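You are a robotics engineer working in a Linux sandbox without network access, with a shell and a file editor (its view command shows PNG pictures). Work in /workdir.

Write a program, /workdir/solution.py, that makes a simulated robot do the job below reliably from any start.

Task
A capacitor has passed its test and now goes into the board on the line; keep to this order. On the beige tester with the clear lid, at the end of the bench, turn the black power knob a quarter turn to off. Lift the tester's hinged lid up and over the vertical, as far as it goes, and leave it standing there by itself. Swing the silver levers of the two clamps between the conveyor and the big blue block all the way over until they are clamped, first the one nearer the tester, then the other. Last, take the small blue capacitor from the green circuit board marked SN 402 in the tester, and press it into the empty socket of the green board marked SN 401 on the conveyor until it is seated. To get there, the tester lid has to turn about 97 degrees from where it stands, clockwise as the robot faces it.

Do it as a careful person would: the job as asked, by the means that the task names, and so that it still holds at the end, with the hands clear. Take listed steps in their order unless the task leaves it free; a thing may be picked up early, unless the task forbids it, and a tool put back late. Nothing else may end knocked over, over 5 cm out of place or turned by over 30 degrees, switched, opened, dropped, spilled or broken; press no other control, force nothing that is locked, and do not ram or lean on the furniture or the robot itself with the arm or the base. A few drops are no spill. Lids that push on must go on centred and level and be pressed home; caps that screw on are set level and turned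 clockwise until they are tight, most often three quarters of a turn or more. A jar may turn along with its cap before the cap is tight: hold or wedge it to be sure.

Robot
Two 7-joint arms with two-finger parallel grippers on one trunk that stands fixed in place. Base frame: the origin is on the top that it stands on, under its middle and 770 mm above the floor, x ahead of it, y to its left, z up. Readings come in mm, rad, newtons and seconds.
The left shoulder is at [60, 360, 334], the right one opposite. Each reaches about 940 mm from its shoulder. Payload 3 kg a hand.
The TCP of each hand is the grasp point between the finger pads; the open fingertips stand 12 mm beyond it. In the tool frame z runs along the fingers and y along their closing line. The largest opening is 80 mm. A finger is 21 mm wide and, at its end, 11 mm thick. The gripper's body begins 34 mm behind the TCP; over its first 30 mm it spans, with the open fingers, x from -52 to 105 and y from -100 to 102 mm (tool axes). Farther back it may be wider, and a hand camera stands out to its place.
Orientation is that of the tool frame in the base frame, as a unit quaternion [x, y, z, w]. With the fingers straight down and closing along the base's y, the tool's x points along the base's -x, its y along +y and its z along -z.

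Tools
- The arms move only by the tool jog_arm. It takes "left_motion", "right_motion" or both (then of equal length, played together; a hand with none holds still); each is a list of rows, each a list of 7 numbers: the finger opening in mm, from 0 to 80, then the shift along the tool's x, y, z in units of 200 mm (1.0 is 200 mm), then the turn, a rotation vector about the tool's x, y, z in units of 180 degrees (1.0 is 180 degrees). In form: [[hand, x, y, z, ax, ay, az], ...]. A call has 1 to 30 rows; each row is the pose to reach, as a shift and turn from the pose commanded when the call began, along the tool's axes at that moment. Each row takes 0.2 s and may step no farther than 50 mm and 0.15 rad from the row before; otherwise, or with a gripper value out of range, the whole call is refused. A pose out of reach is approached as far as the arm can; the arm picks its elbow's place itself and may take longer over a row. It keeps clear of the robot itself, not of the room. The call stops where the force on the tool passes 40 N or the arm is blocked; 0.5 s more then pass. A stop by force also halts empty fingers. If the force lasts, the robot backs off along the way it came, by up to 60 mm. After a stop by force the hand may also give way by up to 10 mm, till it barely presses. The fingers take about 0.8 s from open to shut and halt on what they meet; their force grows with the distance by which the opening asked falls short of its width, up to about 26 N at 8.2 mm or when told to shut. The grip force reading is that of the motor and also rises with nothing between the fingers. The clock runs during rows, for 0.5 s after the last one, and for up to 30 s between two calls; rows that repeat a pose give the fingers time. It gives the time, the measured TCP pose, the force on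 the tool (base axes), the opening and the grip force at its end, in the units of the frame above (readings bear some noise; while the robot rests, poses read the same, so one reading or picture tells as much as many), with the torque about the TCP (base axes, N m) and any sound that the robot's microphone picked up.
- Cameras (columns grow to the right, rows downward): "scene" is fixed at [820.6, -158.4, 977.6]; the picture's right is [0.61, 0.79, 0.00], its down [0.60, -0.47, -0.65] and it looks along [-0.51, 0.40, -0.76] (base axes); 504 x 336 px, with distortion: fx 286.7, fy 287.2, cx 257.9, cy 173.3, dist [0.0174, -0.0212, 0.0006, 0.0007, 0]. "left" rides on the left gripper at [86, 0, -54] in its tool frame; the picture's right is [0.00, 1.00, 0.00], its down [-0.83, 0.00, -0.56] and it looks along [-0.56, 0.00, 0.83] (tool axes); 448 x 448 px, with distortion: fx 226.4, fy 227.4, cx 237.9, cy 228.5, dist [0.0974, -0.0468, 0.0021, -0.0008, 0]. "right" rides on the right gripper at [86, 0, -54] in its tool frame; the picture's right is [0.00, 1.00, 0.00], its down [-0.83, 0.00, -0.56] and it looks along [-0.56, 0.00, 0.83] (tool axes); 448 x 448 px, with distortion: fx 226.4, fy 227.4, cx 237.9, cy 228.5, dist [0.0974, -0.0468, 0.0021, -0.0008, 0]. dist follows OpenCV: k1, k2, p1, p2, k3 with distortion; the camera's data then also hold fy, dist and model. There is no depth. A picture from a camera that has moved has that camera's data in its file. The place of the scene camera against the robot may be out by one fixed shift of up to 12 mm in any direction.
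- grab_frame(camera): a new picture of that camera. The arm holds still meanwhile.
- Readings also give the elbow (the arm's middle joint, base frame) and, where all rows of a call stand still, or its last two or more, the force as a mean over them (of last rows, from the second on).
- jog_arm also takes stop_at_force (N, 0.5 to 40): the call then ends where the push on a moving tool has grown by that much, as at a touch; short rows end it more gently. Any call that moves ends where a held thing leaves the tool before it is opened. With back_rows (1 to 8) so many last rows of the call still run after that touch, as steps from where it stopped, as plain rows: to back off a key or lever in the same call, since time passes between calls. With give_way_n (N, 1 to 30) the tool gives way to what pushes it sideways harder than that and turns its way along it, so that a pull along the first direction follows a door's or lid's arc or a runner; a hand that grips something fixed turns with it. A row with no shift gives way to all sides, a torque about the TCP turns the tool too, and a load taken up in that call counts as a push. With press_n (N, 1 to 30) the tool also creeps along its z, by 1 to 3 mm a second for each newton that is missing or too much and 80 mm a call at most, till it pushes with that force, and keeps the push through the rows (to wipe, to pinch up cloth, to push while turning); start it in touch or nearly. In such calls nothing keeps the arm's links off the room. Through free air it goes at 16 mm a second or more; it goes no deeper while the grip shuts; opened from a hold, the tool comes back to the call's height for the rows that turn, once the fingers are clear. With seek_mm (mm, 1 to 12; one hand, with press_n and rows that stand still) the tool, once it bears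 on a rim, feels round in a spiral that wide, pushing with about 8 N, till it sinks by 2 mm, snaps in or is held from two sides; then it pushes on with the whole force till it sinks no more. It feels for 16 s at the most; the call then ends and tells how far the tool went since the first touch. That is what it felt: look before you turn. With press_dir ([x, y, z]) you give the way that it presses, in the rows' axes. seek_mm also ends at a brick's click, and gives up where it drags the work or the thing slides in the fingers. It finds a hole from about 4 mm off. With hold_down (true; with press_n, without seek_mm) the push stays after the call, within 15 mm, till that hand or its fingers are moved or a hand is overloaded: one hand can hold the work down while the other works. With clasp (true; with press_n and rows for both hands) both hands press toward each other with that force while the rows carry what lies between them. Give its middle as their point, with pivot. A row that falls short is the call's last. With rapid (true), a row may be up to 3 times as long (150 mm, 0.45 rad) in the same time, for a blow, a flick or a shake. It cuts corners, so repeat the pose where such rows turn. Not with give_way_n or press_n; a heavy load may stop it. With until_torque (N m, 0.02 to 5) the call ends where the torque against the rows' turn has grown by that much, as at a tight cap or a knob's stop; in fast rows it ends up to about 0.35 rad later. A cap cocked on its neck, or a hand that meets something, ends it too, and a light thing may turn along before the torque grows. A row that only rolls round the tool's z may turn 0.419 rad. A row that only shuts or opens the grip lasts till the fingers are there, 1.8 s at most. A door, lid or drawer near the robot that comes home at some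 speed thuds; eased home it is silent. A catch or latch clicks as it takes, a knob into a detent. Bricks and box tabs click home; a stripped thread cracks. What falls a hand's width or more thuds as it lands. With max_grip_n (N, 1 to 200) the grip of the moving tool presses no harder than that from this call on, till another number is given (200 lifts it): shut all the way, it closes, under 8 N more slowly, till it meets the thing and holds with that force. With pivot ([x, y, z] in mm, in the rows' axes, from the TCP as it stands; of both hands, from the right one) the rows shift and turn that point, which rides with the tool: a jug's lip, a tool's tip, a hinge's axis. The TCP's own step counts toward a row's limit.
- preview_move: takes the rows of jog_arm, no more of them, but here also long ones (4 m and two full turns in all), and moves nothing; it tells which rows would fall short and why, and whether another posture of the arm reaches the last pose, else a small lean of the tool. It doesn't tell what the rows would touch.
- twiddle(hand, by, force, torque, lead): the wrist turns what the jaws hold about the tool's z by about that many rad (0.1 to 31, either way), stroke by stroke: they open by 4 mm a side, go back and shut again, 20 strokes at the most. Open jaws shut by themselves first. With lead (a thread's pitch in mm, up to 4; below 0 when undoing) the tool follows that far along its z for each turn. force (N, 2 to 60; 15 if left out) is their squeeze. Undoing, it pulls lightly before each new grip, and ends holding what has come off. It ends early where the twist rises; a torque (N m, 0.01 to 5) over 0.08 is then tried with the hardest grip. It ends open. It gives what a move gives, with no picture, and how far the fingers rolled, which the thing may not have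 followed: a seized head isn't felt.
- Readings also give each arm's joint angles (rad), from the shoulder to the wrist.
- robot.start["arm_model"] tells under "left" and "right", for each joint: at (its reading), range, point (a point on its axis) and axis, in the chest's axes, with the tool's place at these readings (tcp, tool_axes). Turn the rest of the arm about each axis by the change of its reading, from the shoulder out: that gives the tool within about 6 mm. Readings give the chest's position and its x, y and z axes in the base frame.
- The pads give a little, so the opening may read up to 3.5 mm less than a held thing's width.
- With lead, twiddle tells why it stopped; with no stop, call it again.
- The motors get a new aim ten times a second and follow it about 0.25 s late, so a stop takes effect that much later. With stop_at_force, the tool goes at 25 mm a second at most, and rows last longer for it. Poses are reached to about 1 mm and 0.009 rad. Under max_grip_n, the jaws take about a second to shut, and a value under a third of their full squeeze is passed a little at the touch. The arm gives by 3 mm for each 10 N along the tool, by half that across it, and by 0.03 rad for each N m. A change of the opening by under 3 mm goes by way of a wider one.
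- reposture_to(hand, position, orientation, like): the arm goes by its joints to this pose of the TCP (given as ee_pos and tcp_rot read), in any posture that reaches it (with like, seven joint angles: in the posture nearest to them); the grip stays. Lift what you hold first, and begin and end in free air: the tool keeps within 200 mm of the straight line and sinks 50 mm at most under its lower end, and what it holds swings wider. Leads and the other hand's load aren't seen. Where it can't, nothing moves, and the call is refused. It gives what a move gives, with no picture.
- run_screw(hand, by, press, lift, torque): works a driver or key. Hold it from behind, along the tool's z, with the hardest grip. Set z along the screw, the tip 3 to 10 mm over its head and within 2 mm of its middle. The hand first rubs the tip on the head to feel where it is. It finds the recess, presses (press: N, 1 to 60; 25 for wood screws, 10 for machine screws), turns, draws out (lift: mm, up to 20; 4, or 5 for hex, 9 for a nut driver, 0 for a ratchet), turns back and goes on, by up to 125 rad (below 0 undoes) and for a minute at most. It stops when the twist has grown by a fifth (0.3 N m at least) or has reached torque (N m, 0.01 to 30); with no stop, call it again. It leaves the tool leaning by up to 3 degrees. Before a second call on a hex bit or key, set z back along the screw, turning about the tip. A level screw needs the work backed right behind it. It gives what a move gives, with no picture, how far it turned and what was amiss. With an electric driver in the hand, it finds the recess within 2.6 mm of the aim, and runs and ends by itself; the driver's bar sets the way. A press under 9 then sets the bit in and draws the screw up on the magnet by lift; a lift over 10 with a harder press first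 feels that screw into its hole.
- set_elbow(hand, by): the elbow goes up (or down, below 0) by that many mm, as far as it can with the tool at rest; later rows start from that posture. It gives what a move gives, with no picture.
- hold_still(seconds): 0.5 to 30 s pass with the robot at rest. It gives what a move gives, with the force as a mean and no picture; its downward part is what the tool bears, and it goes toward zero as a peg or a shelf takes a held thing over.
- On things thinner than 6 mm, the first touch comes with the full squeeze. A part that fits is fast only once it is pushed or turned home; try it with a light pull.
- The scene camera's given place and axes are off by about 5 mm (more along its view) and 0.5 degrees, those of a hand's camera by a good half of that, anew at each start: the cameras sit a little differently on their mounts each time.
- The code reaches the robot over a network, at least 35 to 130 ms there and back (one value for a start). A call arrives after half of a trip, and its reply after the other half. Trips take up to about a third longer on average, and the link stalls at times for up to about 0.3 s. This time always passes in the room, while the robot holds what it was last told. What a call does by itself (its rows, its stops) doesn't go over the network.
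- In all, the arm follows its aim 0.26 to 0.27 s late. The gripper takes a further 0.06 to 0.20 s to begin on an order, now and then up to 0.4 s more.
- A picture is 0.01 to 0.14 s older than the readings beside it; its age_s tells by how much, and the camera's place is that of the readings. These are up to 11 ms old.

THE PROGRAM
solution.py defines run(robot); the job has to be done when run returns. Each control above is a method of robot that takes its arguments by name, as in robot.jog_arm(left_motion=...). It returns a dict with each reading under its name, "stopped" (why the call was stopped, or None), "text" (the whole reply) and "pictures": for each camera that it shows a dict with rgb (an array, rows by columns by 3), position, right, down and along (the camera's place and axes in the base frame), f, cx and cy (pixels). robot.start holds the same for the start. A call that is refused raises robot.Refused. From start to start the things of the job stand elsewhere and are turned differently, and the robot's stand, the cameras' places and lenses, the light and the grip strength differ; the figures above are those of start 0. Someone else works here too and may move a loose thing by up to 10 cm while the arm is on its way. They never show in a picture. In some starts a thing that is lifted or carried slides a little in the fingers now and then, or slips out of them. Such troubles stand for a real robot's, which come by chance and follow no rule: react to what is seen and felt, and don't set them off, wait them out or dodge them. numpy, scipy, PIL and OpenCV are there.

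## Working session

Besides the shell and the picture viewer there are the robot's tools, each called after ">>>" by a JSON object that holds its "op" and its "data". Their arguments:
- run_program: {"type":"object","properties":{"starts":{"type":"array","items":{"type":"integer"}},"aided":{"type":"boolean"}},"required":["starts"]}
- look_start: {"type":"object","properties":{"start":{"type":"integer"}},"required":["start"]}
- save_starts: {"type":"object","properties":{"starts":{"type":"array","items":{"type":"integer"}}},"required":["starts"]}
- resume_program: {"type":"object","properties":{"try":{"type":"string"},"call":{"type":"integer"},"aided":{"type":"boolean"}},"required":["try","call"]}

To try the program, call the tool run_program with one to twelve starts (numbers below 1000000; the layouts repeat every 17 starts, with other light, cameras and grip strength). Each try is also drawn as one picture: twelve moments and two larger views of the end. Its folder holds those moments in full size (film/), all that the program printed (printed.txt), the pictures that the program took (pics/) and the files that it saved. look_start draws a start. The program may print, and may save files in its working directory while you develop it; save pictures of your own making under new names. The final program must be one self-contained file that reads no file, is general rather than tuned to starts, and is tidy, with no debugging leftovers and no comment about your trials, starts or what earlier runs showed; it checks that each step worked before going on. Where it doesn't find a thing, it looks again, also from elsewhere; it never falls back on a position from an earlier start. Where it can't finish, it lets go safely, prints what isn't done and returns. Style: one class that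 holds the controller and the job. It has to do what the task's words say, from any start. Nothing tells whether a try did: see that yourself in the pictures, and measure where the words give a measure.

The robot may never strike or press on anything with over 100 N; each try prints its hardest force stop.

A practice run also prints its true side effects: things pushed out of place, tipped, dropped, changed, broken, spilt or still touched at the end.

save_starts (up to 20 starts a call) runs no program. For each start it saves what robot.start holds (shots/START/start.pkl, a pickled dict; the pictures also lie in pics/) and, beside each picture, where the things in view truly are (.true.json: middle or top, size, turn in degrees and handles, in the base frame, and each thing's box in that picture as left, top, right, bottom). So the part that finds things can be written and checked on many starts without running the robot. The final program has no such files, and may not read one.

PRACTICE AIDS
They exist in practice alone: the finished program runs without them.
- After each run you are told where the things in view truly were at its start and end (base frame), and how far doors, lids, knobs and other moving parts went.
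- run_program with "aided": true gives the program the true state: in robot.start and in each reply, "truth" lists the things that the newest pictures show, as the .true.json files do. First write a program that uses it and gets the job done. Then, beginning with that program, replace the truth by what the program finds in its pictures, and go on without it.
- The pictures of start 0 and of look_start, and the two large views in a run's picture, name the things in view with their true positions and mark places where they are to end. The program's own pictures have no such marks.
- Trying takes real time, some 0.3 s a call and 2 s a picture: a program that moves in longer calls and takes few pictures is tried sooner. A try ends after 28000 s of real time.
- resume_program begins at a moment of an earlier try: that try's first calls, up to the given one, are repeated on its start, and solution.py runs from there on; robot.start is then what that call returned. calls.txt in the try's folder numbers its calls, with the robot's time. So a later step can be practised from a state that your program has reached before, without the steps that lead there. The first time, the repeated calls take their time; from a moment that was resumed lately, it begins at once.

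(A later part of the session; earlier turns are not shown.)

```bash
cd /workdir && cat dev/p_job.py
```

```text
    # ------------------------------------------------------------------ the steps

    def turn_over(self, views, shape, pivot, grip, width, swing):
        """Turns a knob or lever, which swings this far about the upright, till it is home. Tells whether it is."""
        def arc(a):
            return chain(pivot, np.r_[turn(Z, a) @ grip, a, 0, 0])

        turns, self.clicked = 0, False
        for attempt in range(5):
            angle = self.swing(views, shape, pivot, 3, np.arange(-swing - 9, 12, 3))
            if angle is not None and abs(angle) < (8 if turns > 1 else 5 * self.clicked):
                return True
            if angle is not None and attempt < 4 and self.take_hold(arc(angle), 3 * width, width - 4.5, width + 2.5):
                self.turn_home(arc, angle, swing / 4)
                self.let_go(3 * width, 45)
                turns += 1
            self.opening = 80.0
            views = [self.look(pivot, pivot[3] - 20 * attempt, 165)]
        return False

    def switch_off(self):
        self.find_tester()
        if not self.turn_over(self.views["tester"][-1:], POINTER, self.tester, KNOB_GRIP, 10, 90):
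            raise RuntimeError("the knob doesn't stand at OFF")

    def lid_grip(self, angle):
        """The hand's pose on the handle with the lid at this angle; it leans less than the lid does."""
        position = HINGE + turn(Y, angle) @ HANDLE_GRIP
        return chain(self.tester, pose_of(position, turn(Y, 0.45 * angle) @ turn(Z, 90)))

    def lift_lid(self, angle):
        """Swings the lid, held at this angle, on till it meets its stop."""
        if self.follow([self.lid_grip(a) for a in [*np.arange(angle, LID_OPEN - 5, 3)[1:], max(angle, LID_OPEN - 3)]]):
            return
        for _ in range(3):
            x, _, z = place(inverse(self.tester), self.hand()[:3]) - HINGE
            angle = np.degrees(np.arctan2(HANDLE_GRIP[2], HANDLE_GRIP[0]) - np.arctan2(z, x))
            self.note("lid by hand", angle)  #D
            if angle > LID_OPEN - 0.7:
                return
            self.follow([self.lid_grip(a) for a in np.arange(angle + 1, LID_OPEN + 4)], stop_at_force=10)

    def open_lid(self):
        hinge = chain(self.tester, np.r_[HINGE, NONE])
        views = self.views["tester"][:4]
        for attempt in range(5):
            angle = self.swing(views, HANDLE, hinge, 4, np.arange(-2, 104, 0.5))
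            if angle is not None and angle > LID_OPEN - 2:
                return
            if angle is not None and attempt < 4:
                self.travel(backed(self.lid_grip(angle), 60), CRUISE_HEIGHT * (attempt > 0))
                if self.take_hold(self.lid_grip(angle), 30, 5.5, 12.5):
                    self.lift_lid(angle)
                    self.let_go(26)
                views = [self.look()]
            else:
                if attempt % 2:
                    self.travel(backed(self.lid_grip(LID_OPEN), 90), CRUISE_HEIGHT)
                    views = [self.look()]
                else:
                    views = [self.look(place(hinge, [-110, 0, 80]), hinge[3] + 90, 320)]
        raise RuntimeError("the lid doesn't stand open")

    def close_clamps(self):
        self.opening = 80.0
        self.find_board()
        for foot in self.find_levers():
            if not self.turn_over(self.views["clamps"], LEVER, foot, LEVER_GRIP, 6.5, 58):
                raise RuntimeError("a clamp's lever isn't all the way over")

    def holding(self):
        """Whether the capacitor is held by its ends."""
        return self.gap() > CAPACITOR_LENGTH - 6

    def choose_grip(self, capacitor, misses):
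        """The hand's pose on the capacitor, or None if it has moved since it was measured, and the pitch at which
        to lay it out on the bench, or None if it lies free with its print up and so can go into the socket."""
        grip, ways = raised(capacitor, CAPACITOR_GRIP), ROLLS_ON + FETCHES
        if misses < 2 and self.room(grip) > 0:
            self.opening = 70.0
            self.travel(raised(grip, 35))
            view = self.look()
            self.note("still there", self.agreement([view], OVER_RIM, capacitor, 4.0))  #D
            if self.agreement([view], OVER_RIM, capacitor, 4.0) < 0.4:
                return None, None
            if self.printed(view, capacitor, Z):
                return grip, None
            if self.printed(view, capacitor, -X):
                ways = ROLLS_BACK + FETCHES
        elif misses < 2:
            ways = FETCHES
        grips = [(backed(np.r_[capacitor[:3] + 3 * Z, wrap(capacitor[3] + swivel), first, 0], CAPACITOR_GRIP), last)
                 for swivel, first, last in ways]
        grips = [(grip, last) for grip, last in grips
                 if abs(grip[3] - easy_yaw(grip)) < 105 and min(self.room(grip), self.room(backed(grip, 35))) > 0]
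        if not grips:
            raise RuntimeError("the capacitor lies where the hand can't get at it")
        self.note("grips", len(grips), *grips[3 * max(misses - 2, 0) % len(grips)])  #D
        return grips[3 * max(misses - 2, 0) % len(grips)]

    def lay_out(self, pitch):
        """Sets the capacitor down on the bare bench with the hand at this pitch; tilted far, it tips onto its next face."""
        bearing, distance = BARE_BENCH
        spot = np.r_[at_bearing(bearing, distance, 14), bearing + 90 * (not self.holding()), pitch, 0]
        self.travel(raised(spot, 40), self.aim[2] + 20)
        if self.gap() > CAPACITOR_LEAST:
            self.follow([spot], step=4, stop_at_force=4)

    def insert(self):
        """Carries the capacitor to the socket, lines it up by eye and pushes it in. Tells whether it went in."""
        def over(height):
            return chain(raised(chain(self.board, SEATED), height), inverse(held))

        held = np.r_[-CAPACITOR_GRIP * Z, NONE]
        for height in (40, 12, 12, 12, 12, 12, 12, 12):
            if self.holding():
                self.travel(over(height))
            if not self.holding():
                return False
            view = self.look()
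            agreement, board = self.best_fit([view], BOARD, [self.board], [5, 5, 0, 2, 0, 0])
            self.note("board", agreement, board)  #D
            if agreement > 0.55:
                self.board = board
            if agreement > 0.55 or not self.came_along(view, height, agreement):
                now = self.in_hand(view, held)
                if now is None:
                    continue
                slid, held = np.linalg.norm(now[:3] - held[:3]), now
                if height > 20 or slid > 1.5:
                    continue
            self.follow([over(9)])
            if self.follow([over(-3)], step=3, stop_at_force=7) and self.hand()[2] > over(2)[2]:
                self.note("touch", self.hand()[2] - over(0)[2])  #D
                self.follow([raised(self.aim, -6)], step=2)
            self.note("depth", self.hand()[2] - over(0)[2])  #D
            if self.hand()[2] < over(3)[2]:
                return True
            self.follow([raised(self.hand(), 6)])
        return False

    def came_along(self, view, height, agreement):
        """Whether the board is seen better at this height, hanging on the capacitor that is already in its socket."""
        self.note("hanging", *self.best_fit([view], BOARD, [raised(self.board, height)], [10, 10, 2, 5, 5, 5]))  #D
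        return self.best_fit([view], BOARD, [raised(self.board, height)], [10, 10, 2, 5, 5, 5])[0] > max(agreement, 0.45)

    def press_home(self):
        """Presses on the capacitor's top with the shut fingertips."""
        top = chain(self.board, SEATED + np.r_[(11 + FINGERTIP) * Z, NONE])
        top[3:] = wrap(top[3], 180), 0, 0
        self.travel(raised(top, 15))
        self.fingers(0)
        if self.follow([raised(top, -3)], step=4, stop_at_force=5):
            self.follow([raised(self.aim, -6)], step=2)
            self.note("top", self.hand()[2] - top[2])  #D
        self.follow([raised(self.aim, 8), raised(self.aim, 30)], step=8)

    def seated(self, capacitor):
        offset = chain(inverse(chain(self.board, SEATED)), capacitor)
        self.note("offset", offset)  #D
        return np.linalg.norm(offset[:2]) < 3.5 and offset[2] < 1.4 and abs(offset[5]) < 3.5

    def move_capacitor(self):
        self.obstacles = [(np.zeros(6), BENCH_BOXES), (self.tester, TESTER_BOXES), (self.board, LINE_BOXES),
                          (chain(self.tester, np.r_[HINGE, 0, LID_OPEN, 0]), LID_BOXES)]
        capacitor, misses = self.find_capacitor(chain(self.tester, np.r_[PANEL + 13 * Z, NONE]), True), 0
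        for _ in range(14):
            grip, pitch = self.choose_grip(handy(capacitor), misses)
            if grip is None or not self.take_hold(grip, 70, CAPACITOR_LEAST, CAPACITOR_LENGTH + 8):
                capacitor, misses = self.find_capacitor(capacitor, True), misses + 1
                continue
            inserted = False
            if not self.follow([raised(grip, 12)], step=4):
                inserted = self.insert() if pitch is None and self.holding() else self.lay_out(pitch or 0)
            near, known = backed(self.hand(), -CAPACITOR_GRIP), self.gap() > CAPACITOR_LEAST
            self.let_go(66, 30)
            if inserted:
                self.press_home()
            capacitor, misses = self.find_capacitor(near, known), 0
            if self.seated(capacitor):
                return
        raise RuntimeError("the capacitor isn't seated")

    def run(self):
        steps = [("switching the tester off", self.switch_off), ("opening the lid", self.open_lid),
                 ("closing the clamps", self.close_clamps), ("seating the capacitor", self.move_capacitor)]
        done = 0
        try:
            self.follow([np.r_[SHOULDERS["right"][:2] + [340, 0], max(self.hand("right")[2], 420), NONE]], side="right")
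            for _, step in steps:
                self.note("==", _)  #D
                step()
                done += 1
            print("The job is done.")
        except (RuntimeError, self.robot.Refused) as trouble:
            print(f"Stopped, because {trouble}. Not done:", ", ".join(name for name, _ in steps[done:]))
        self.let_go(80)


def run(robot):
    Job(robot).run()
```

```bash
cd /workdir && cat dev/p_shapes.py dev/p_models.py
```

```text
"""Switch the tester off, open its lid, close both clamps and move the capacitor to the line's board.

The left arm does the job; the right one makes room. Things are found by laying edge models of them
over the hand camera's pictures. Lengths are in mm, angles in degrees, forces in N. A pose is
[x, y, z, yaw, pitch, roll] in the base frame; a hand with all angles 0 points down and closes along y.
"""
import itertools

import cv2
import numpy as np
from scipy.optimize import least_squares
from scipy.spatial.transform import Rotation

X, Y, Z = np.eye(3)
NONE = np.zeros(3)
GREY, GREEN, BLUE = 0, 1, 2


def turn(axis, degrees):
    return Rotation.from_rotvec(np.radians(degrees) * np.asarray(axis, float)).as_matrix()


def axes(pose):
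    return Rotation.from_euler("ZYX", pose[3:], degrees=True).as_matrix()


def tool_axes(pose):
    return axes(pose) @ turn(Y, 180)


def pose_of(position, rotation):
    return np.r_[position, Rotation.from_matrix(rotation).as_euler("ZYX", degrees=True)]


def place(pose, points):
    return np.asarray(points, float) @ axes(pose).T + pose[:3]


def chain(pose, local):
    """The pose of something that has the pose local in the frame of pose."""
    return pose_of(place(pose, local[:3]), axes(pose) @ axes(local))


def inverse(pose):
    return pose_of(-pose[:3] @ axes(pose), axes(pose).T)


def raised(pose, height):
    return pose + np.r_[height * Z, NONE]


def backed(pose, distance):
    return chain(pose, np.r_[distance * Z, NONE])


def filled(low, high):
    """Points that fill the box between two corners."""
    return np.array(list(itertools.product(*(np.linspace(a, b, (b - a) // 12 + 2) for a, b in zip(low, high)))))


def wrap(degrees, period=360.0):
    return (degrees + period / 2) % period - period / 2


# A shape has one row for each sample on an edge: its point, the edge's direction, the side on which
# the channel is higher, a face that must be turned to the camera, one that must be turned away,
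# the channel, the signed radius where the edge is the outline of something round, and the least
# contrast that counts as that edge.
FAINT = 0.035


def edge(a, b, bright, channel=GREY, seen=NONE, hidden=NONE, radius=0.0, step=3.0):
    a, b = np.array(a, float), np.array(b, float)
    length = np.linalg.norm(b - a)
    count = max(2, int(length / step))
    return np.array([[*(a + (b - a) * t), *((b - a) / length), *bright, *seen, *hidden, channel, radius, FAINT]
                     for t in (np.arange(count) + 0.5) / count])


def patch(x0, x1, y0, y1, z, sign, channel=GREY, foot=None, step=3.0):
    """A rectangle that is brighter (sign 1) or darker (-1) than its ground; with foot, a low block."""
    rows = []
    for a, b, out in (((x0, y0 + 1), (x0, y1 - 1), -X), ((x1, y0 + 1), (x1, y1 - 1), X),
                      ((x0 + 1, y0), (x1 - 1, y0), -Y), ((x0 + 1, y1), (x1 - 1, y1), Y)):
        rows.append(edge((*a, z), (*b, z), -sign * out, channel, hidden=NONE if foot is None else out, step=step))
        if foot is not None:
            rows.append(edge((*a, foot), (*b, foot), -sign * out, channel, seen=out, step=step))
    return np.vstack(rows)


def disc(x, y, radius, z, foot, sign, channel=GREY):
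    """A low drum that is brighter (sign 1) or darker (-1) than its ground."""
    rows = []
    for angle in range(0, 360, 20):
        out, along = turn(Z, angle).T[:2]
        rim = np.array([x, y, 0]) + radius * out
        rows.append([*(rim + z * Z), *along, *(-sign * out), *NONE, *out, channel, 0, FAINT])
        rows.append([*(rim + foot * Z), *along, *(-sign * out), *out, *NONE, channel, 0, FAINT])
    return np.array(rows)


def rod(a, b, radius, sign, step=3.0):
    return np.vstack([edge(a, b, (sign, 0, 0), radius=r, step=step) for r in (radius, -radius)])


def rounded_box(size, radius, channel):
    """The outline, from any side, of a box about the origin that is high in this channel."""
    half, faces = np.array(size) / 2 - radius, [X, Y, Z, -X, -Y, -Z]
    rows = []
    for seen in faces:
        for hidden in faces:
            if seen @ hidden == 0:
                middle, reach = (seen + hidden) * half, np.cross(seen, hidden) * (half - 0.5)
                rows.append(edge(middle - reach, middle + reach, X, channel, seen, hidden, radius, step=1.5))
    return np.vstack(rows)


def stark(shape, contrast):
    return np.c_[shape[:, :17], np.full(len(shape), contrast)]


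def turned(shape, rotation):
    return np.c_[(shape[:, :15].reshape(-1, 3) @ rotation.T).reshape(-1, 15), shape[:, 15:]]


# The tester, about the foot of its knob; x runs toward the hinge.
TESTER_HEIGHT = 60.0
TESTER = np.vstack([
    patch(95, 215, -190, 10, 3.5, -1, foot=0.5, step=6), patch(98.3, 108, -130.4, -50, 3.9, 1, step=6),
    disc(0, 0, 14.8, 4.9, 1.5, -1), disc(2.9, -185.2, 10.2, 8, 6.5, 1, GREEN),
    edge((-36.2, -8, 0), (-36.2, 29, 0), X), edge((-35, 30, 0), (29, 30, 0), -Y),
    edge((-22.7, -203, 0), (-22.7, -175, 0), -X), edge((-13.3, -203, 0), (-13.3, -175, 0), X),
    edge((-22, -203.8, 0), (-14, -203.8, 0), -Y), edge((-45, -210, -3.5), (-45, 30, -3.5), X, hidden=-X, step=8),
    edge((-38, -219.6, -2.5), (60, -219.6, -2.5), Y, hidden=-Y, step=8),
    edge((-38, 39, -3.5), (60, 39, -3.5), -Y, hidden=Y, step=8)])
PANEL = np.array([30.0, -90, 0])
POINTER = patch(6, 18, -1.15, 1.15, 22, 1, step=1)     # as it lies at OFF
KNOB_GRIP = np.array([0.0, 0, 21])

# The lid's handle, about the hinge, with the lid shut.
HINGE = np.array([242.0, -90, 10])
HANDLE = stark(np.vstack([rod((-137, -35, 68), (-137, 35, 68), 4.9, -1),
                          *(rod((-137, y, 42), (-137, y, 56), 4.9, -1, step=2) for y in (-50, 50))]), 0.08)
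HANDLE_GRIP = np.array([-137.0, -10, 68])
LID_OPEN = 100.0

# The plates of the two clamps, about the foot of one lever; a lever about its foot, as it lies when clamped.
CLAMPS_OVER_BOARD = 40.0
LEVER_FEET = np.array([[0.0, 0, 0], [0, -127.1, -1]])
CLAMPS = stark(np.vstack([
    rows for (_, y, z), length in zip(LEVER_FEET, (57.4, 60.2)) for rows in (
        edge((32.5, y - 5, z), (32.5, y + 56, z), -X), edge((16, y - 6.8, z), (31, y - 6.8, z), Y, step=1.5),
        edge((-3, y + length, z), (31, y + length, z), -Y, step=2))]), 0.15)
LEVER = stark(rod((8, 0, 9.3), (24, 0, 17.3), 3.2, 1, step=1.5), 0.06)
LEVER_GRIP = np.array([19.0, 0, 19])

# A circuit board, about the middle of its socket's floor.
BOARD = np.vstack([
    patch(-34.5, -21.1, -73, -28.3, 0, 1), patch(-41, 41, -79, 79, 0, 1, GREEN, step=6),
    *(patch(*chip, 2, -1, foot=0) for chip in (
        (-8.3, 0.45, -63, -41), (11.85, 20.5, -63, -41), (22.8, 29.55, -9, 9.1), (-25.35, -18.55, 42.15, 58.2),
        (-5.8, 14, 42.2, 62.2)))])

# The capacitor, about its middle: its outline, the same with the gleam along its top's rounded edges,
# and the part of the outline that shows over a socket's rim.
CAPACITOR_LENGTH = 50.0
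CAPACITOR_LEAST = 12.0     # a narrower gap between the fingers means that it isn't held
OUTLINE = rounded_box((19, CAPACITOR_LENGTH, 22), 1.5, BLUE)
GLEAMING = np.vstack([OUTLINE, *(edge((9.5 * s, -20, 9.55), (9.5 * s, 20, 9.55), Z - s * X, seen=s * X, step=1.5)
                                 for s in (-1, 1))])
OVER_RIM = OUTLINE[OUTLINE[:, 2] > -5]
CAPACITOR_GRIP = 10.5
SEATED = np.array([0.0, 0, 11, 0, 0, 0])

# Ways to lay the capacitor out on the bench: the hand's yaw against it, its pitch on taking it and on letting go.
ROLLS_ON = [(0, 40, -20), (180, -20, 40)]
ROLLS_BACK = [(0, -20, 40), (180, 40, -20)]
FETCHES = [(swivel + flip, pitch, pitch) for swivel in (0, 90, 15, -15, 60, 120) for pitch in (0, 15, -15, 30, 45)
           for flip in (0, 180)]

# What the hand keeps clear of, as boxes between two corners with a margin round them: the bench, the tester
# with its knob and button, the lid, and the conveyor with the clamps and the blue block.
BENCH_BOXES = [((-2000, -2000, -100), (2000, 2000, 0))]
TESTER_BOXES = [((-50, -225, -60), (267, 44, 2)), ((-23, -23, 0), (23, 23, 25)), ((-12, -200, 0), (18, -170, 12))]
LID_BOXES = [((-175, -125, -20), (15, 125, 85))]
LINE_BOXES = [((x, -1500, -300), (600, 1500, z)) for x, z in ((-100, 3), (45, 46), (85, 68), (225, 110))]

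# The robot. The hand is its two open fingers, its body, its camera and the wrist.
SHOULDERS = {"left": np.array([60.0, 360, 334]), "right": np.array([60.0, -360, 334])}
HAND = np.vstack([filled(*box) for box in (
    ((-11, -48, -12), (11, -35, 34)), ((-11, 35, -12), (11, 48, 34)), ((-45, -102, 34), (52, 102, 125)),
    ((-105, -55, 34), (0, 55, 90)), ((-60, -60, 125), (60, 60, 270)))])
WRIST = 200 * Z
LEAST_REACH = 268.0
CAMERA = np.array([86.0, 0, -54])
MOUNT_LEEWAY = np.array([4, 4, 4, 0.3, 0.3, 0.3])
FINGER_WIDTH = 21.0
FINGERTIP = 12.0
LONG_WAY = 280.0
SWING_HEIGHT = 380.0
CRUISE_HEIGHT = 300.0
CRUISE_RADIUS = 240.0
CRUISE_BEARINGS = -45.0, 55.0
BARE_BENCH = -60.0, 340.0      # its bearing and distance from the left shoulder


def bearing_of(pose):
    x, y = pose[:2] - SHOULDERS["left"][:2]
    return np.degrees(np.arctan2(y, x))


def at_bearing(bearing, distance, height):
    return np.r_[(SHOULDERS["left"] + turn(Z, bearing) @ X * distance)[:2], height]


def easy_yaw(pose):
    """The middle of the yaws that the hand can take at a place."""
    return bearing_of(pose) / 2 - 20


def handy(pose):
    """A pose set level and turned by half turns, so that the hand comes at it with ease."""
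    return np.r_[pose[:3], wrap(pose[3] - easy_yaw(pose), 180) + easy_yaw(pose), 0, 0]
```

```bash
cd /workdir && cat dev/p_vision.py dev/p_find.py dev/p_debug.py
```

```text
    # ------------------------------------------------------------------ pictures

    def look(self, target=None, yaw=0.0, distance=200.0, pitch=0.0, roll=0.0, aside=0.0):
        """A picture from the left hand: from where it is, or of a target from this far away or where there is room.

        The target shows above the fingers; with aside, that much (a tangent) off the middle.
        """
        if target is not None:
            pose = np.r_[NONE, wrap(yaw), pitch, roll]
            sight = tool_axes(pose) @ [-0.28, aside, 0.96] / np.hypot(1, aside)
            pose[:3] = target[:3] - tool_axes(pose) @ CAMERA - distance * sight
            while self.room(pose) < 5:
                pose[:3] -= 10 * sight
                self.note("farther", self.room(pose))  #D
            self.travel(pose)
        return self.develop(self.robot.grab_frame(camera="left")["pictures"]["left"])

    def develop(self, picture, side="left"):
        """A picture with its colour channels and the pose of the hand that took it."""
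        self.keep(picture, side)  #D
        rgb = picture["rgb"].astype(np.float32)
        pale = (rgb.min(2) > 0.7 * rgb.max(2)) & (rgb.max(2) > 70) & (rgb.max(2) < 245)
        if pale.any():
            rgb *= rgb[pale].mean() / rgb[pale].mean(0)
        r, g, b = cv2.split(rgb)
        grey = (r + g + b) / 3
        return dict(picture, side=side, hand=self.hand(side), gap=self.readings[side + "_finger_gap"], colour=rgb,
                    channels=np.dstack([grey, 2 * (g - r), b - (r + g) / 2]),
                    frame=np.array([picture["right"], picture["down"], picture["along"]], float))

    def camera(self, view, mount=None):
        """The camera's place and axes, corrected for how it sits on its mount."""
        if mount is None:
            mount = self.mount * (view["side"] == "left")
        tilt = Rotation.from_rotvec(np.radians(mount[3:])).as_matrix()
        return view["position"] + mount[:3] @ view["frame"], tilt @ view["frame"]

    def project(self, view, points, mount=None):
        position, frame = self.camera(view, mount)
        local = (points - position) @ frame.T
        depth = np.maximum(local[..., 2], 1e-3)
        x, y = np.clip(local[..., 0] / depth, -1.5, 1.5), np.clip(local[..., 1] / depth, -1.5, 1.5)
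        k1, k2, p1, p2, k3 = view["dist"]
        r = x * x + y * y
        radial = 1 + np.minimum(r, 2.2) * np.polyval([k3, k2, k1], np.minimum(r, 2.2))
        return np.stack([view["f"] * (x * radial + 2 * p1 * x * y + p2 * (r + 2 * x * x)) + view["cx"],
                         view["fy"] * (y * radial + p1 * (r + 2 * y * y) + 2 * p2 * x * y) + view["cy"]], -1)

    def on_level(self, view, pixels, z):
        """Where the rays through these pixels meet the level z."""
        position, frame = self.camera(view)
        lens = np.array([[view["f"], 0, view["cx"]], [0, view["fy"], view["cy"]], [0, 0, 1]])
        flat = cv2.undistortPoints(np.asarray(pixels, float).reshape(-1, 1, 2), lens, np.array(view["dist"], float))
        rays = np.c_[flat.reshape(-1, 2), np.ones(len(flat))] @ frame
        return position + rays * (z - position[2]) / np.minimum(rays[:, 2:], -0.05)

    def in_sight(self, view, points, pixels, margin):
        """Which points lie in the picture and not behind the hand's own fingers."""
        height, width = view["channels"].shape[:2]
        sight = ((pixels > margin) & (pixels < np.array([width, height]) - 1 - margin)).all(-1)
        origin, rotation = view["hand"][:3], tool_axes(view["hand"])
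        eye = (self.camera(view)[0] - origin) @ rotation
        ray = (points - origin) @ rotation - eye
        for face in (FINGER_WIDTH / 2, -FINGER_WIDTH / 2):
            share = (face - eye[0]) / np.minimum(ray[..., 0], -1e-6)
            y, z = eye[1] + share * ray[..., 1], eye[2] + share * ray[..., 2]
            sight &= (share > 1) | (z > FINGERTIP + 1.5) | ((abs(y) < view["gap"] / 2 - 2) & (z > -25))
        return sight

    def match(self, view, shape, pose, reach):
        """Looks across each visible edge sample for its edge, up to reach pixels either way.

        Gives the samples' points in the thing's frame, their normals and the places found in the
        picture, and whether an edge was found there.
        """
        rotation = axes(pose)
        sight = (self.camera(view)[0] - pose[:3]) @ rotation - shape[:, :3]
        sight /= np.linalg.norm(sight, axis=1, keepdims=True)
        points, along, bright = shape[:, :3].copy(), shape[:, 3:6], shape[:, 6:9].copy()
        rods = shape[:, 16] != 0
        across = np.cross(along[rods], sight[rods]) * shape[rods, 16:17]
        across /= np.linalg.norm(across, axis=1, keepdims=True)
        points[rods] += across * abs(shape[rods, 16:17])
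        bright[rods] = -across * bright[rods, :1]
        world = place(pose, points)
        pixels = self.project(view, world)
        tangent = self.project(view, world + along @ rotation.T * 0.5) - pixels
        tangent /= np.linalg.norm(tangent, axis=1, keepdims=True) + 1e-9
        normal = tangent[:, ::-1] * [1, -1]
        normal *= np.sign((normal * (self.project(view, world + bright @ rotation.T * 0.5) - pixels)).sum(1))[:, None]
        use = (((shape[:, 9:12] * sight).sum(1) >= 0) & ((shape[:, 12:15] * sight).sum(1) <= 0)
               & self.in_sight(view, world, pixels, 4))
        points, pixels, normal, tangent = points[use], pixels[use], normal[use], tangent[use]
        if not use.any():
            return points, normal, pixels, np.zeros(0, bool)
        offsets = np.arange(-reach - 1.5, reach + 1.6, 0.5)
        samples = 0
        for shift in (-1, 0, 1):
            grid = (pixels + shift * tangent)[:, None] + offsets[:, None] * normal[:, None]
            samples += cv2.remap(view["channels"], grid.astype(np.float32), None, cv2.INTER_CUBIC,
                                 borderMode=cv2.BORDER_REPLICATE) / 3
        index = np.arange(len(points))
        profile = samples[index, :, shape[use, 15].astype(int)]
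        slope = (profile[:, 4:] + profile[:, 3:-1] - profile[:, 1:-3] - profile[:, :-4]) / 3
        offsets = offsets[2:-2]
        peaks = (slope[:, 1:-1] >= slope[:, :-2]) & (slope[:, 1:-1] > slope[:, 2:])
        rating = np.where(peaks, slope[:, 1:-1], 0) * np.exp(-0.7 * (offsets[1:-1] / reach) ** 2)
        best = rating.argmax(1) + 1
        before, top, after = (slope[index, best + k] for k in (-1, 0, 1))
        found = (rating.max(1) > 0) & (top > shape[use, 17] * (samples[index, best + 2, GREY] + 30))
        fine = np.clip((before - after) / np.minimum(2 * (before + after - 2 * top), -1e-6), -0.5, 0.5)
        return points, normal, pixels + (offsets[best] + 0.5 * fine)[:, None] * normal, found

    def agreement(self, views, shape, pose, within=1.0, least=0.2):
        """The share of the shape's visible edge samples, or of that least part of all, that is borne out."""
        hits = total = 0
        for view in views:
            points, normal, pixels, found = self.match(view, shape, pose, within + 1)
            miss = ((self.project(view, place(pose, points)) - pixels) * normal).sum(1)
            hits, total = hits + (found & (abs(miss) < within)).sum(), total + len(found)
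        return hits / max(total, least * len(shape) * len(views))

    def fit(self, things, reaches=(8, 5, 3, 2, 2), calibrate=False):
        """Refines the poses of things, each (views, shape, pose, leeway of the pose's six numbers).

        With calibrate, the camera's seat on its mount is refined along with them.
        """
        guesses = [np.array(pose, float) for _, _, pose, _ in things]
        leeway = np.concatenate([thing[3] for thing in things] + [MOUNT_LEEWAY * calibrate])
        prior = np.concatenate(guesses + [np.zeros(6)])
        state = np.concatenate(guesses + [self.mount])
        free = leeway > 0

        def residuals(values):
            state[free] = values
            misses = [((self.project(view, place(state[6 * k:6 * k + 6], points), state[-6:]) - pixels)
                       * normal).sum(1) for k, view, points, normal, pixels in matches]
            return np.concatenate(misses + [0.5 * (state - prior)[free] / leeway[free]])

        for reach in reaches:
            matches = []
            for k, (views, shape, _, _) in enumerate(things):
                for view in views:
                    points, normal, pixels, found = self.match(view, shape, state[6 * k:6 * k + 6], reach)
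                    matches.append((k, view, points[found], normal[found], pixels[found]))
            state[free] = least_squares(residuals, state[free], loss="cauchy", f_scale=0.2 * reach, max_nfev=8).x
            self.mount = state[-6:].copy()
        return [state[6 * k:6 * k + 6].copy() for k in range(len(things))]

    def sweep(self, view, shape, z, centre, span, yaws, scale, count=1):
        """Tries a flat shape at all places within span of centre on the level z, at these yaws.

        Gives the best poses, no two of them at the same place.
        """
        extent = int(np.linalg.norm(shape[:, :2], axis=1).max() / scale) + 2
        cells = (np.arange(2 * (int(span / scale) + extent) + 1) - int(span / scale) - extent) * scale
        grid = np.stack(np.meshgrid(centre[0] + cells, centre[1] + cells, [z], indexing="ij"), -1)[:, :, 0]
        pixels = self.project(view, grid)
        level = cv2.remap(cv2.GaussianBlur(view["channels"][..., GREY], (0, 0), 0.8), pixels.astype(np.float32),
                          None, cv2.INTER_LINEAR, borderMode=cv2.BORDER_REPLICATE)
        field = np.dstack(np.gradient(cv2.GaussianBlur(np.log(np.maximum(level, 0) + 30), (0, 0), 1.0)))
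        field *= self.in_sight(view, grid, pixels, 2)[..., None] / (np.linalg.norm(field, axis=2, keepdims=True) + shape[0, 17])
        shape = shape[(shape[:, 15] == GREY) & (shape[:, 16] == 0) & ~shape[:, 9:12].any(1)]
        ratings = []
        for yaw in yaws:
            rows = turned(shape, turn(Z, yaw))
            stencil = np.zeros((2 * extent + 1, 2 * extent + 1, 2), np.float32)
            np.add.at(stencil, tuple(np.rint(rows[:, :2] / scale).astype(int).T + extent), rows[:, 6:8] / len(rows))
            ratings.append(cv2.matchTemplate(field.astype(np.float32), stencil, cv2.TM_CCORR))
        rating, which, results = np.max(ratings, 0), np.argmax(ratings, 0), []
        for _ in range(count):
            i, j = np.unravel_index(rating.argmax(), rating.shape)
            results.append(np.array([*grid[i + extent, j + extent], yaws[which[i, j]], 0, 0]))
            rating[max(i - 5, 0):i + 6, max(j - 5, 0):j + 6] = -1
        return results

    def best_fit(self, views, shape, guesses, leeway):
        """Fits a shape from each of these guesses. Gives the best agreement and its pose."""
        poses = [self.fit([(views, shape, guess, leeway)], reaches=(6, 4, 3, 2))[0] for guess in guesses]
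        return max(((self.agreement(views, shape, pose), pose) for pose in poses),
                   key=lambda rated: rated[0], default=(0.0, None))

    def swing(self, views, shape, pose, index, angles):
        """How far a part stands turned from a pose by its angle of this index; None if it isn't seen."""
        about = np.eye(6)[index]
        rough = max(angles, key=lambda angle: self.agreement(views, shape, pose + angle * about, 2.0, 1.0))
        fine, = self.fit([(views, shape, pose + rough * about, 10 * about)], reaches=(3, 2))
        self.note("swing", rough, fine[index] - pose[index], self.agreement(views, shape, fine, 1.5, 0.8))  #D
        return fine[index] - pose[index] if self.agreement(views, shape, fine, 1.5, 0.8) > 0.6 else None

    def blots(self, view, channel, z):
        """The green or blue blots of a picture, laid on the level z, as (pose, width, length) of rectangles."""
        r, g, b = cv2.split(cv2.GaussianBlur(view["colour"], (0, 0), 0.7))
        if channel == GREEN:
            mask = (g > 1.15 * r + 6) & (g > b) & (b > r)
        else:
            mask = (b > 1.25 * np.maximum(r, g) + 6) & (g > 0.38 * b)
        mask = cv2.morphologyEx(mask.astype(np.uint8), cv2.MORPH_CLOSE, np.ones((5, 5)))
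        found = []
        for outline in cv2.findContours(mask, cv2.RETR_EXTERNAL, cv2.CHAIN_APPROX_SIMPLE)[0]:
            if cv2.contourArea(outline) > 40:
                flat = self.on_level(view, cv2.convexHull(outline), z)[:, :2]
                middle, (a, b), angle = cv2.minAreaRect(flat.astype(np.float32))
                found.append((np.array([*middle, z, wrap(angle + 90 * (a > b), 180), 0, 0]), min(a, b), max(a, b)))
        return found

    # ------------------------------------------------------------------ finding things

    def lookouts(self, bearings):
        """Pictures from high up, at these bearings from the left shoulder."""
        for bearing in bearings:
            self.travel(np.r_[at_bearing(bearing, 350, 450), NONE])
            yield self.look()

    def spot_tester(self, view):
        middle = self.on_level(view, [view["cx"], 0.7 * view["cy"]], TESTER_HEIGHT)[0]
        guesses = self.sweep(view, TESTER, TESTER_HEIGHT, middle, 300, np.arange(-180, 180, 4), 3, count=8)
        agreement, pose = self.best_fit([view], TESTER, guesses, [20, 20, 8, 10, 0, 0])
        self.note("tester", agreement, pose)  #D
        return pose if agreement > 0.65 else None

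    def find_tester(self):
        """Finds the tester and, from the different views of it, how the camera sits on the hand."""
        for view in itertools.chain([self.first["left"]], self.lookouts([90, 110, 65, 40, 130, 10, -20])):
            pose = self.spot_tester(view)
            if pose is None:
                continue
            panel, yaw = place(pose, PANEL), pose[3]
            views = [view, self.look(panel, yaw + 30, 280, aside=0.25),
                     self.look(panel, yaw, 240, pitch=-15, roll=12), self.look(panel, yaw - 45, 240, pitch=12),
                     self.look(pose, yaw - 90, 190)]
            self.tester, = self.fit([(views, TESTER, pose, [20, 20, 20, 5, 0, 0])], (10, 6, 4, 3, 2, 2), True)
            self.views["tester"] = views
            self.note("TESTER", self.tester, self.mount, self.agreement(views, TESTER, self.tester))  #D
            if self.agreement(views, TESTER, self.tester) > 0.6:
                return
            self.mount = np.zeros(6)
        raise RuntimeError("the tester wasn't found")

    def spot_board(self, view):
        """The line's board in one picture: it is tried at different heights round the green that is off the tester."""
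        guesses = []
        for z in range(120, 201, 20):
            green = [(length, pose) for pose, _, length in self.blots(view, GREEN, z)
                     if np.linalg.norm(pose[:2] - place(self.tester, PANEL)[:2]) > 300]
            if green:
                middle = max(green, key=lambda blot: blot[0])[1]
                guesses += self.sweep(view, BOARD, z, middle, 70, np.arange(-180, 180, 4), 2)
        agreement, pose = self.best_fit([view], BOARD, guesses, [20, 20, 20, 10, 0, 0])
        self.note("board", agreement, pose)  #D
        return pose if agreement > 0.65 else None

    def find_board(self):
        """Finds the board on the conveyor, and refines the camera's seat on these views as well."""
        for view in itertools.chain([self.first["right"]], self.lookouts([-20, -45, 5, 30])):
            pose = self.spot_board(view)
            if pose is None:
                continue
            yaw = wrap(pose[3], 180)
            views = [self.look(pose, yaw, 300, aside=0.25)]
            pose = self.spot_board(views[0])
            if pose is None:
                continue
            views += [self.look(pose, yaw + 40, 190, aside=-0.3), self.look(pose, yaw, 190, pitch=15),
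                      self.look(pose, yaw - 40, 190, pitch=-12, roll=12, aside=0.3), self.look(pose, yaw - 80, 170)]
            _, self.board = self.fit([(self.views["tester"], TESTER, self.tester, [20, 20, 20, 5, 0, 0]),
                                      (views, BOARD, pose, [20, 20, 20, 5, 1, 1])], (5, 3, 2, 2), True)
            self.views["board"] = views
            self.note("BOARD", self.board, self.mount, self.agreement(views, BOARD, self.board))  #D
            if self.agreement(views, BOARD, self.board) > 0.65:
                return
        raise RuntimeError("the board on the conveyor wasn't found")

    def spot_clamps(self, view):
        z = self.board[2] + CLAMPS_OVER_BOARD
        guesses = self.sweep(view, CLAMPS, z, self.board, 220, np.arange(-180, 180, 3), 2.5, count=4)
        agreement, pose = self.best_fit([view], CLAMPS, guesses, [10, 10, 3, 5, 0, 0])
        self.note("clamps", agreement, pose)  #D
        return pose if agreement > 0.7 else None

    def find_levers(self):
        """The poses of the feet of the two clamps' levers, the one nearer the tester first."""
        more = (self.look(self.board + np.r_[ahead, 0, 0, NONE], wrap(self.board[3], 180) + swivel, 320)
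                for ahead, swivel in ((60, 0), (60, -40), (60, 40), (-60, 0)))
        for view in itertools.chain(self.views["board"][:1], more):
            pose = self.spot_clamps(view)
            if pose is None:
                continue
            middle = place(pose, LEVER_FEET.mean(0) + [15, 20, 0])
            views = [view, self.look(middle, pose[3] - 58, 190), self.look(middle, pose[3], 170)]
            pose, = self.fit([(views, CLAMPS, pose, [10, 10, 10, 5, 0, 0])], (4, 3, 2, 2))
            self.views["clamps"] = views[1:]
            self.note("CLAMPS", pose, self.agreement(views, CLAMPS, pose))  #D
            if self.agreement(views, CLAMPS, pose) > 0.65:
                feet = [chain(pose, np.r_[foot, NONE]) for foot in LEVER_FEET]
                return sorted(feet, key=lambda foot: np.linalg.norm(foot[:2] - self.tester[:2]))
        raise RuntimeError("the clamps weren't found")

    def spot_capacitor(self, view, near):
        """The blue blots of about the capacitor's size, on the level of a place, the nearest to it first."""
        poses = [pose for pose, width, length in self.blots(view, BLUE, near[2])
                 if 12 < width < 60 and 25 < length < 100]
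        return sorted(poses, key=lambda pose: np.linalg.norm(pose[:2] - near[:2]))

    def sight_capacitor(self, near, distance):
        """Takes two views of a place from this far away. Gives them and where the blot lies, or None."""
        views, normal, moment, yaw = [], np.zeros((3, 3)), np.zeros(3), handy(near)[3]
        outward = 1 if yaw > bearing_of(near) else -1
        for swivel, aside in outward * np.array([(-25, 0.3), (0, -0.15)]):
            views.append(self.look(near, yaw + swivel, distance, aside=aside))
            blots = self.spot_capacitor(views[-1], near)
            if not blots:
                return views, None
            near, eye = blots[0], self.camera(views[-1])[0]
            ray = (near[:3] - eye) / np.linalg.norm(near[:3] - eye)
            normal += np.eye(3) - np.outer(ray, ray)
            moment += eye - ray * (ray @ eye)
        return views, np.r_[np.linalg.solve(normal, moment), near[3:]]

    def measure_capacitor(self, near):
        """The pose of the capacitor, as if it lay print up, from close views of a place; None if it isn't there."""
        views, rough = self.sight_capacitor(near, 170)
        if rough is None:
            return None
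        agreement, pose = self.best_fit(views, OVER_RIM, [raised(rough, -2), raised(rough, -8)], [10, 10, 10, 10, 0, 3])
        self.note("CAPACITOR", agreement, pose, rough)  #D
        return pose if agreement > 0.55 else rough

    def find_capacitor(self, near, known):
        """Finds the capacitor near a place whose height is known or not, else anywhere on the bench."""
        self.opening = 80.0
        pose = self.measure_capacitor(near) if known else None
        if pose is not None:
            return pose
        near = np.r_[near[:2], TESTER_HEIGHT, NONE]
        above = (self.look(near, swivel, 420) for swivel in (0, -60))
        for view in itertools.chain(above, self.lookouts([-30, 0, 30, 60, 90, 120])):
            for blot in self.spot_capacitor(view, near)[:2]:
                _, rough = self.sight_capacitor(blot, 340)
                self.note("rough", blot, rough)  #D
                if rough is not None and -10 < rough[2] < 250:
                    pose = self.measure_capacitor(rough)
                    if pose is not None:
                        return pose
        raise RuntimeError("the capacitor wasn't found")

    def printed(self, view, capacitor, normal):
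        """Whether the capacitor's face with this normal bears the white print."""
        across, along = np.meshgrid(np.linspace(-4, 4, 9), np.linspace(-18, 18, 73), indexing="ij")
        grid = 10.5 * normal + across[..., None] * np.cross(normal, Y) + along[..., None] * Y
        pixels = self.project(view, place(capacitor, grid)).astype(np.float32)
        red = cv2.remap(view["colour"][..., 0], pixels, None, cv2.INTER_LINEAR)
        self.note("print", abs(red[:, 4:] - red[:, :-4]).mean() / (red.mean() + 20))  #D
        return abs(red[:, 4:] - red[:, :-4]).mean() > 0.08 * (red.mean() + 20)

    def in_hand(self, view, held):
        """How the capacitor sits in the hand, where it may have slid from held; None if it isn't made out."""
        seats = [raised(held, dz) for dz in (0, -2.5, 2.5)]
        slides = [held + [x, 0, z, 0, pitch, 0] for x in (-6, 0, 6) for z in (-6, 0, 4) for pitch in (-20, 0, 20)]
        for guesses, least in ((seats, 0.82), (seats + slides, 0.7)):
            agreement, pose = self.best_fit([dict(view, gap=80.0)], GLEAMING,
                                            [chain(view["hand"], guess) for guess in guesses], [8, 8, 8, 5, 20, 5])
            self.note("held", agreement, chain(inverse(view["hand"]), pose))  #D
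            if agreement > least:
                return chain(inverse(view["hand"]), pose)
        return None


import pickle, time
np.set_printoptions(precision=2, suppress=True, linewidth=200)
def _keep(self, picture, side):
    if getattr(self, 'offline', False): return
    self.n = getattr(self, 'n', 0) + 1
    d = dict(picture); d['cam'] = side
    for h in ('left', 'right'): d[h + '_p'] = np.array(self.readings[h + '_ee_pos']); d[h + '_q'] = np.array(self.readings[h + '_tcp_rot']); d[h + '_gap'] = self.readings[h + '_finger_gap']
    d['mount'] = self.mount.copy()
    pickle.dump(d, open(f'shot{self.n - 1:02d}.pkl', 'wb'))
    self.note('shot', self.n - 1)
def _note(self, *a):
    line = ' '.join(str(round(float(x), 2)) if isinstance(x, (float, np.floating)) else str(x) for x in a)
    if getattr(self, 'offline', False): print(line)
    else: open('log.txt', 'a').write(line + '\n')
def _jogged(self, poses, side, options):
    r = self.readings; self.calls = getattr(self, 'calls', 0) + 1
    self.note(f"  t={r['t']:.1f}", side[0], len(poses), self.hand(side).round(1), 'e', (self.hand(side) - poses[-1]).round(1), 'F', r[side + '_force'], 'T', r[side + '_torque'], 'g', r[side + '_finger_gap'], r[side + '_grip_force'], options or '', (r['stopped'] or '')[:400], r.pop('heard', '') or '', 'J', np.round(r[side + '_joint angles'], 2), 'E', np.round(r[side + '_elbow']), ('TEXT ' + r['text'].replace('\n', ' ')[:300]) if np.linalg.norm((self.hand(side) - poses[-1])[:3]) > 6 and not r['stopped'] else '')
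Job.keep, Job.note, Job.jogged = _keep, _note, _jogged
```

```bash
cd /workdir && ls runs | tail -8 && cat lg.sh jt.sh sm.sh && grep -n -i -E "blocked|REPOSTURE|==" runs/020_start39/log.txt | cut -c1-420
```

```text
017_start35
017_start36
018_start36
019_start36
019_start38
020_start36
020_start37
020_start39
#!/bin/bash
# lg.sh RUN [from-pattern] [width]
d=$(ls -d runs/$1* | head -1)
sed -n "/${2:-.}/,\$p" $d/log.txt | sed 's/  */ /g; s/\[ /[/g; s/ \]/]/g; s/, /,/g; s/-0\. /0 /g; s/\. / /g; s/\.\]/]/g; s/stop_at_force/saf/' | cut -c1-${3:-230}
#!/bin/bash
sed 's/  */ /g; s/\[ /[/g; s/ \]/]/g' runs/$1/log.txt | sed -E 's/ e \[.* J / J /' | grep -E "^ t=|^==" | awk 'NR%'${2:-1}'==0 || /==/' | cut -c1-150
#!/bin/bash
# sm.sh RUN : one-line summaries of the capacitor step
for d in runs/$1*; do echo "--- $d $(cat $d/printed.txt)"; sed -n '/== seating/,$p' $d/log.txt | grep -E "^(held|depth|touch|hanging|offset|rough|top|print|still|grips|CAPACITOR|DROP)|leaves|left the|slip" | sed 's/  */ /g; s/\[ /[/g; s/^offset \[-[45][0-9][0-9].*/pick/' | cut -c1-${2:-60} | tr '\n' ';'; echo; done
4:== switching the tester off
48:== opening the lid
64:== closing the clamps
67:  t=85.9 l 1 [527.7 487.1 505.3  60.4  -6.3  19.9] e [-49.4 536.2 120.   60.7  -6.3  19.9] F [0.6, -0.2, -0.4] T [0.01, 0.02, -0.01] g 79.6 0.1 REPOSTURE stopped (left hand): the arm was blocked (hand on something outside); the commanded pose is now the measured one  J [-1.61 -0.44  1.19  1.74  0.06  1.68  0.61] E [145. 259. 633.] 
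68:  t=91.7 l 24 [374.7 101.6 495.6   5.7  -0.6   2.2] e [-52.9  32.4  -9.7   1.4  -0.1   0.6] F [0.0, 0.6, 0.1] T [0.01, -0.01, -0.01] g 79.6 0.1  stopped in row 22 (left hand): the arm was blocked (hand on something outside); the commanded pose is now the measured one  J [-0.75 -1.    0.86  2.05  0.68  1.81  0.1 ] E [-71. 154. 549.] 
71:  t=98.3 l 14 [401.2  99.5 494.8  10.2  -0.8   2. ] e [-165.3   12.6  219.6  -29.5   -0.8    2. ] F [0.0, 0.3, 0.5] T [-0.03, 0.02, -0.02] g 79.6 0.0  stopped in row 4 (left hand): the arm was blocked; the commanded pose is now the measured one  J [-0.82 -0.96  0.91  2.    0.69  1.78  0.17] E [-50. 146. 556.] 
73:  t=99.6 l 16 [403.3  96.8 494.1   9.9  -0.5   2. ] e [-236.1   74.6  224.1   10.1  -15.5    2. ] F [-0.4, -0.7, -0.1] T [0.0, 0.03, 0.0] g 79.6 0.0  stopped in row 3 (left hand): the arm was blocked; the commanded pose is now the measured one  J [-0.83 -0.95  0.92  1.99  0.69  1.78  0.18] E [-46. 149. 557.] 
75:  t=100.8 l 19 [407.1  92.9 493.5   8.7  -0.6   2.3] e [-125.9  138.1  227.4   49.    11.4   -9.7] F [0.9, -0.3, -0.3] T [-0.02, -0.01, 0.01] g 79.6 0.1  stopped in row 3 (left hand): the arm was blocked; the commanded pose is now the measured one  J [-0.83 -0.94  0.93  1.98  0.68  1.78  0.16] E [-44. 147. 557.] 
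77:  t=102.2 l 22 [417.8  86.8 493.2   3.4  -0.4   2.4] e [-163.2  102.1  229.5   83.7   -0.4    2.4] F [0.0, -0.6, 0.2] T [-0.09, 0.0, 0.0] g 79.6 0.0  stopped in row 4 (left hand): the arm was blocked; the commanded pose is now the measured one  J [-0.84 -0.9   0.96  1.95  0.67  1.75  0.1 ] E [-32. 153. 569.] 
82:  t=108.1 l 1 [415.6  85.5 492.9   2.2  -0.    2.1] e [-283.7   80.5  112.9   60.2   -0.     2.1] F [0.3, 0.8, -0.6] T [0.02, 0.0, 0.01] g 79.6 0.0 REPOSTURE stopped (left hand): the arm was blocked (hand on something outside); the commanded pose is now the measured one  J [-0.83 -0.89  0.96  1.95  0.66  1.75  0.09] E [-39. 157. 572.] 
83:  t=109.4 l 17 [460.6  72.4 493.   -7.4   0.2   1.8] e [-238.7   67.4  168.    50.6    0.2    1.8] F [0.4, 0.2, -0.2] T [-0.01, -0.06, -0.01] g 79.6 0.1  stopped in row 4 (left hand): the arm was blocked; the commanded pose is now the measured one  J [-0.93 -0.75  1.09  1.83  0.62  1.69 -0.03] E [  7. 167. 590.] 
87:  t=115.0 l 1 [656.4  18.7 559.9  -1.9 -10.    5.6] e [-64.  -14.1 179.9  -1.8 -10.    5.6] F [0.1, -0.5, 0.2] T [0.01, 0.0, 0.01] g 79.6 0.1 REPOSTURE stopped (left hand): the arm was blocked (forearm on something outside); the commanded pose is now the measured one  J [-2.1  -0.78  1.9   0.67  0.67  1.86  0.26] E [247. 192. 540.] 
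94:  t=121.6 l 1 [667.6  41.9 557.2 -31.3  -4.5   3.2] e [ -8.2 -17.2 177.2  30.7  -4.5   3.2] F [0.4, 0.8, 0.1] T [-0.01, 0.03, 0.01] g 19.9 0.0 REPOSTURE stopped (left hand): the arm was blocked (forearm on something outside); the commanded pose is now the measured one  J [-2.34 -0.8   2.07  0.48  0.75  1.96 -0.22] E [290. 230. 524.] 
140:== seating the capacitor
142:  t=201.2 l 1 [ 90.6 720.2 379.8  25.1   0.1   0.1] e [-0.2 -0.4 -0.2  0.1  0.1  0.1] F [-0.2, 0.5, -0.3] T [-0.02, 0.03, -0.02] g 80.3 0.1 REPOSTURE   J [-1.49 -0.62  0.    2.54  0.    1.22 -1.05] E [ 53. 243. 635.] 
```

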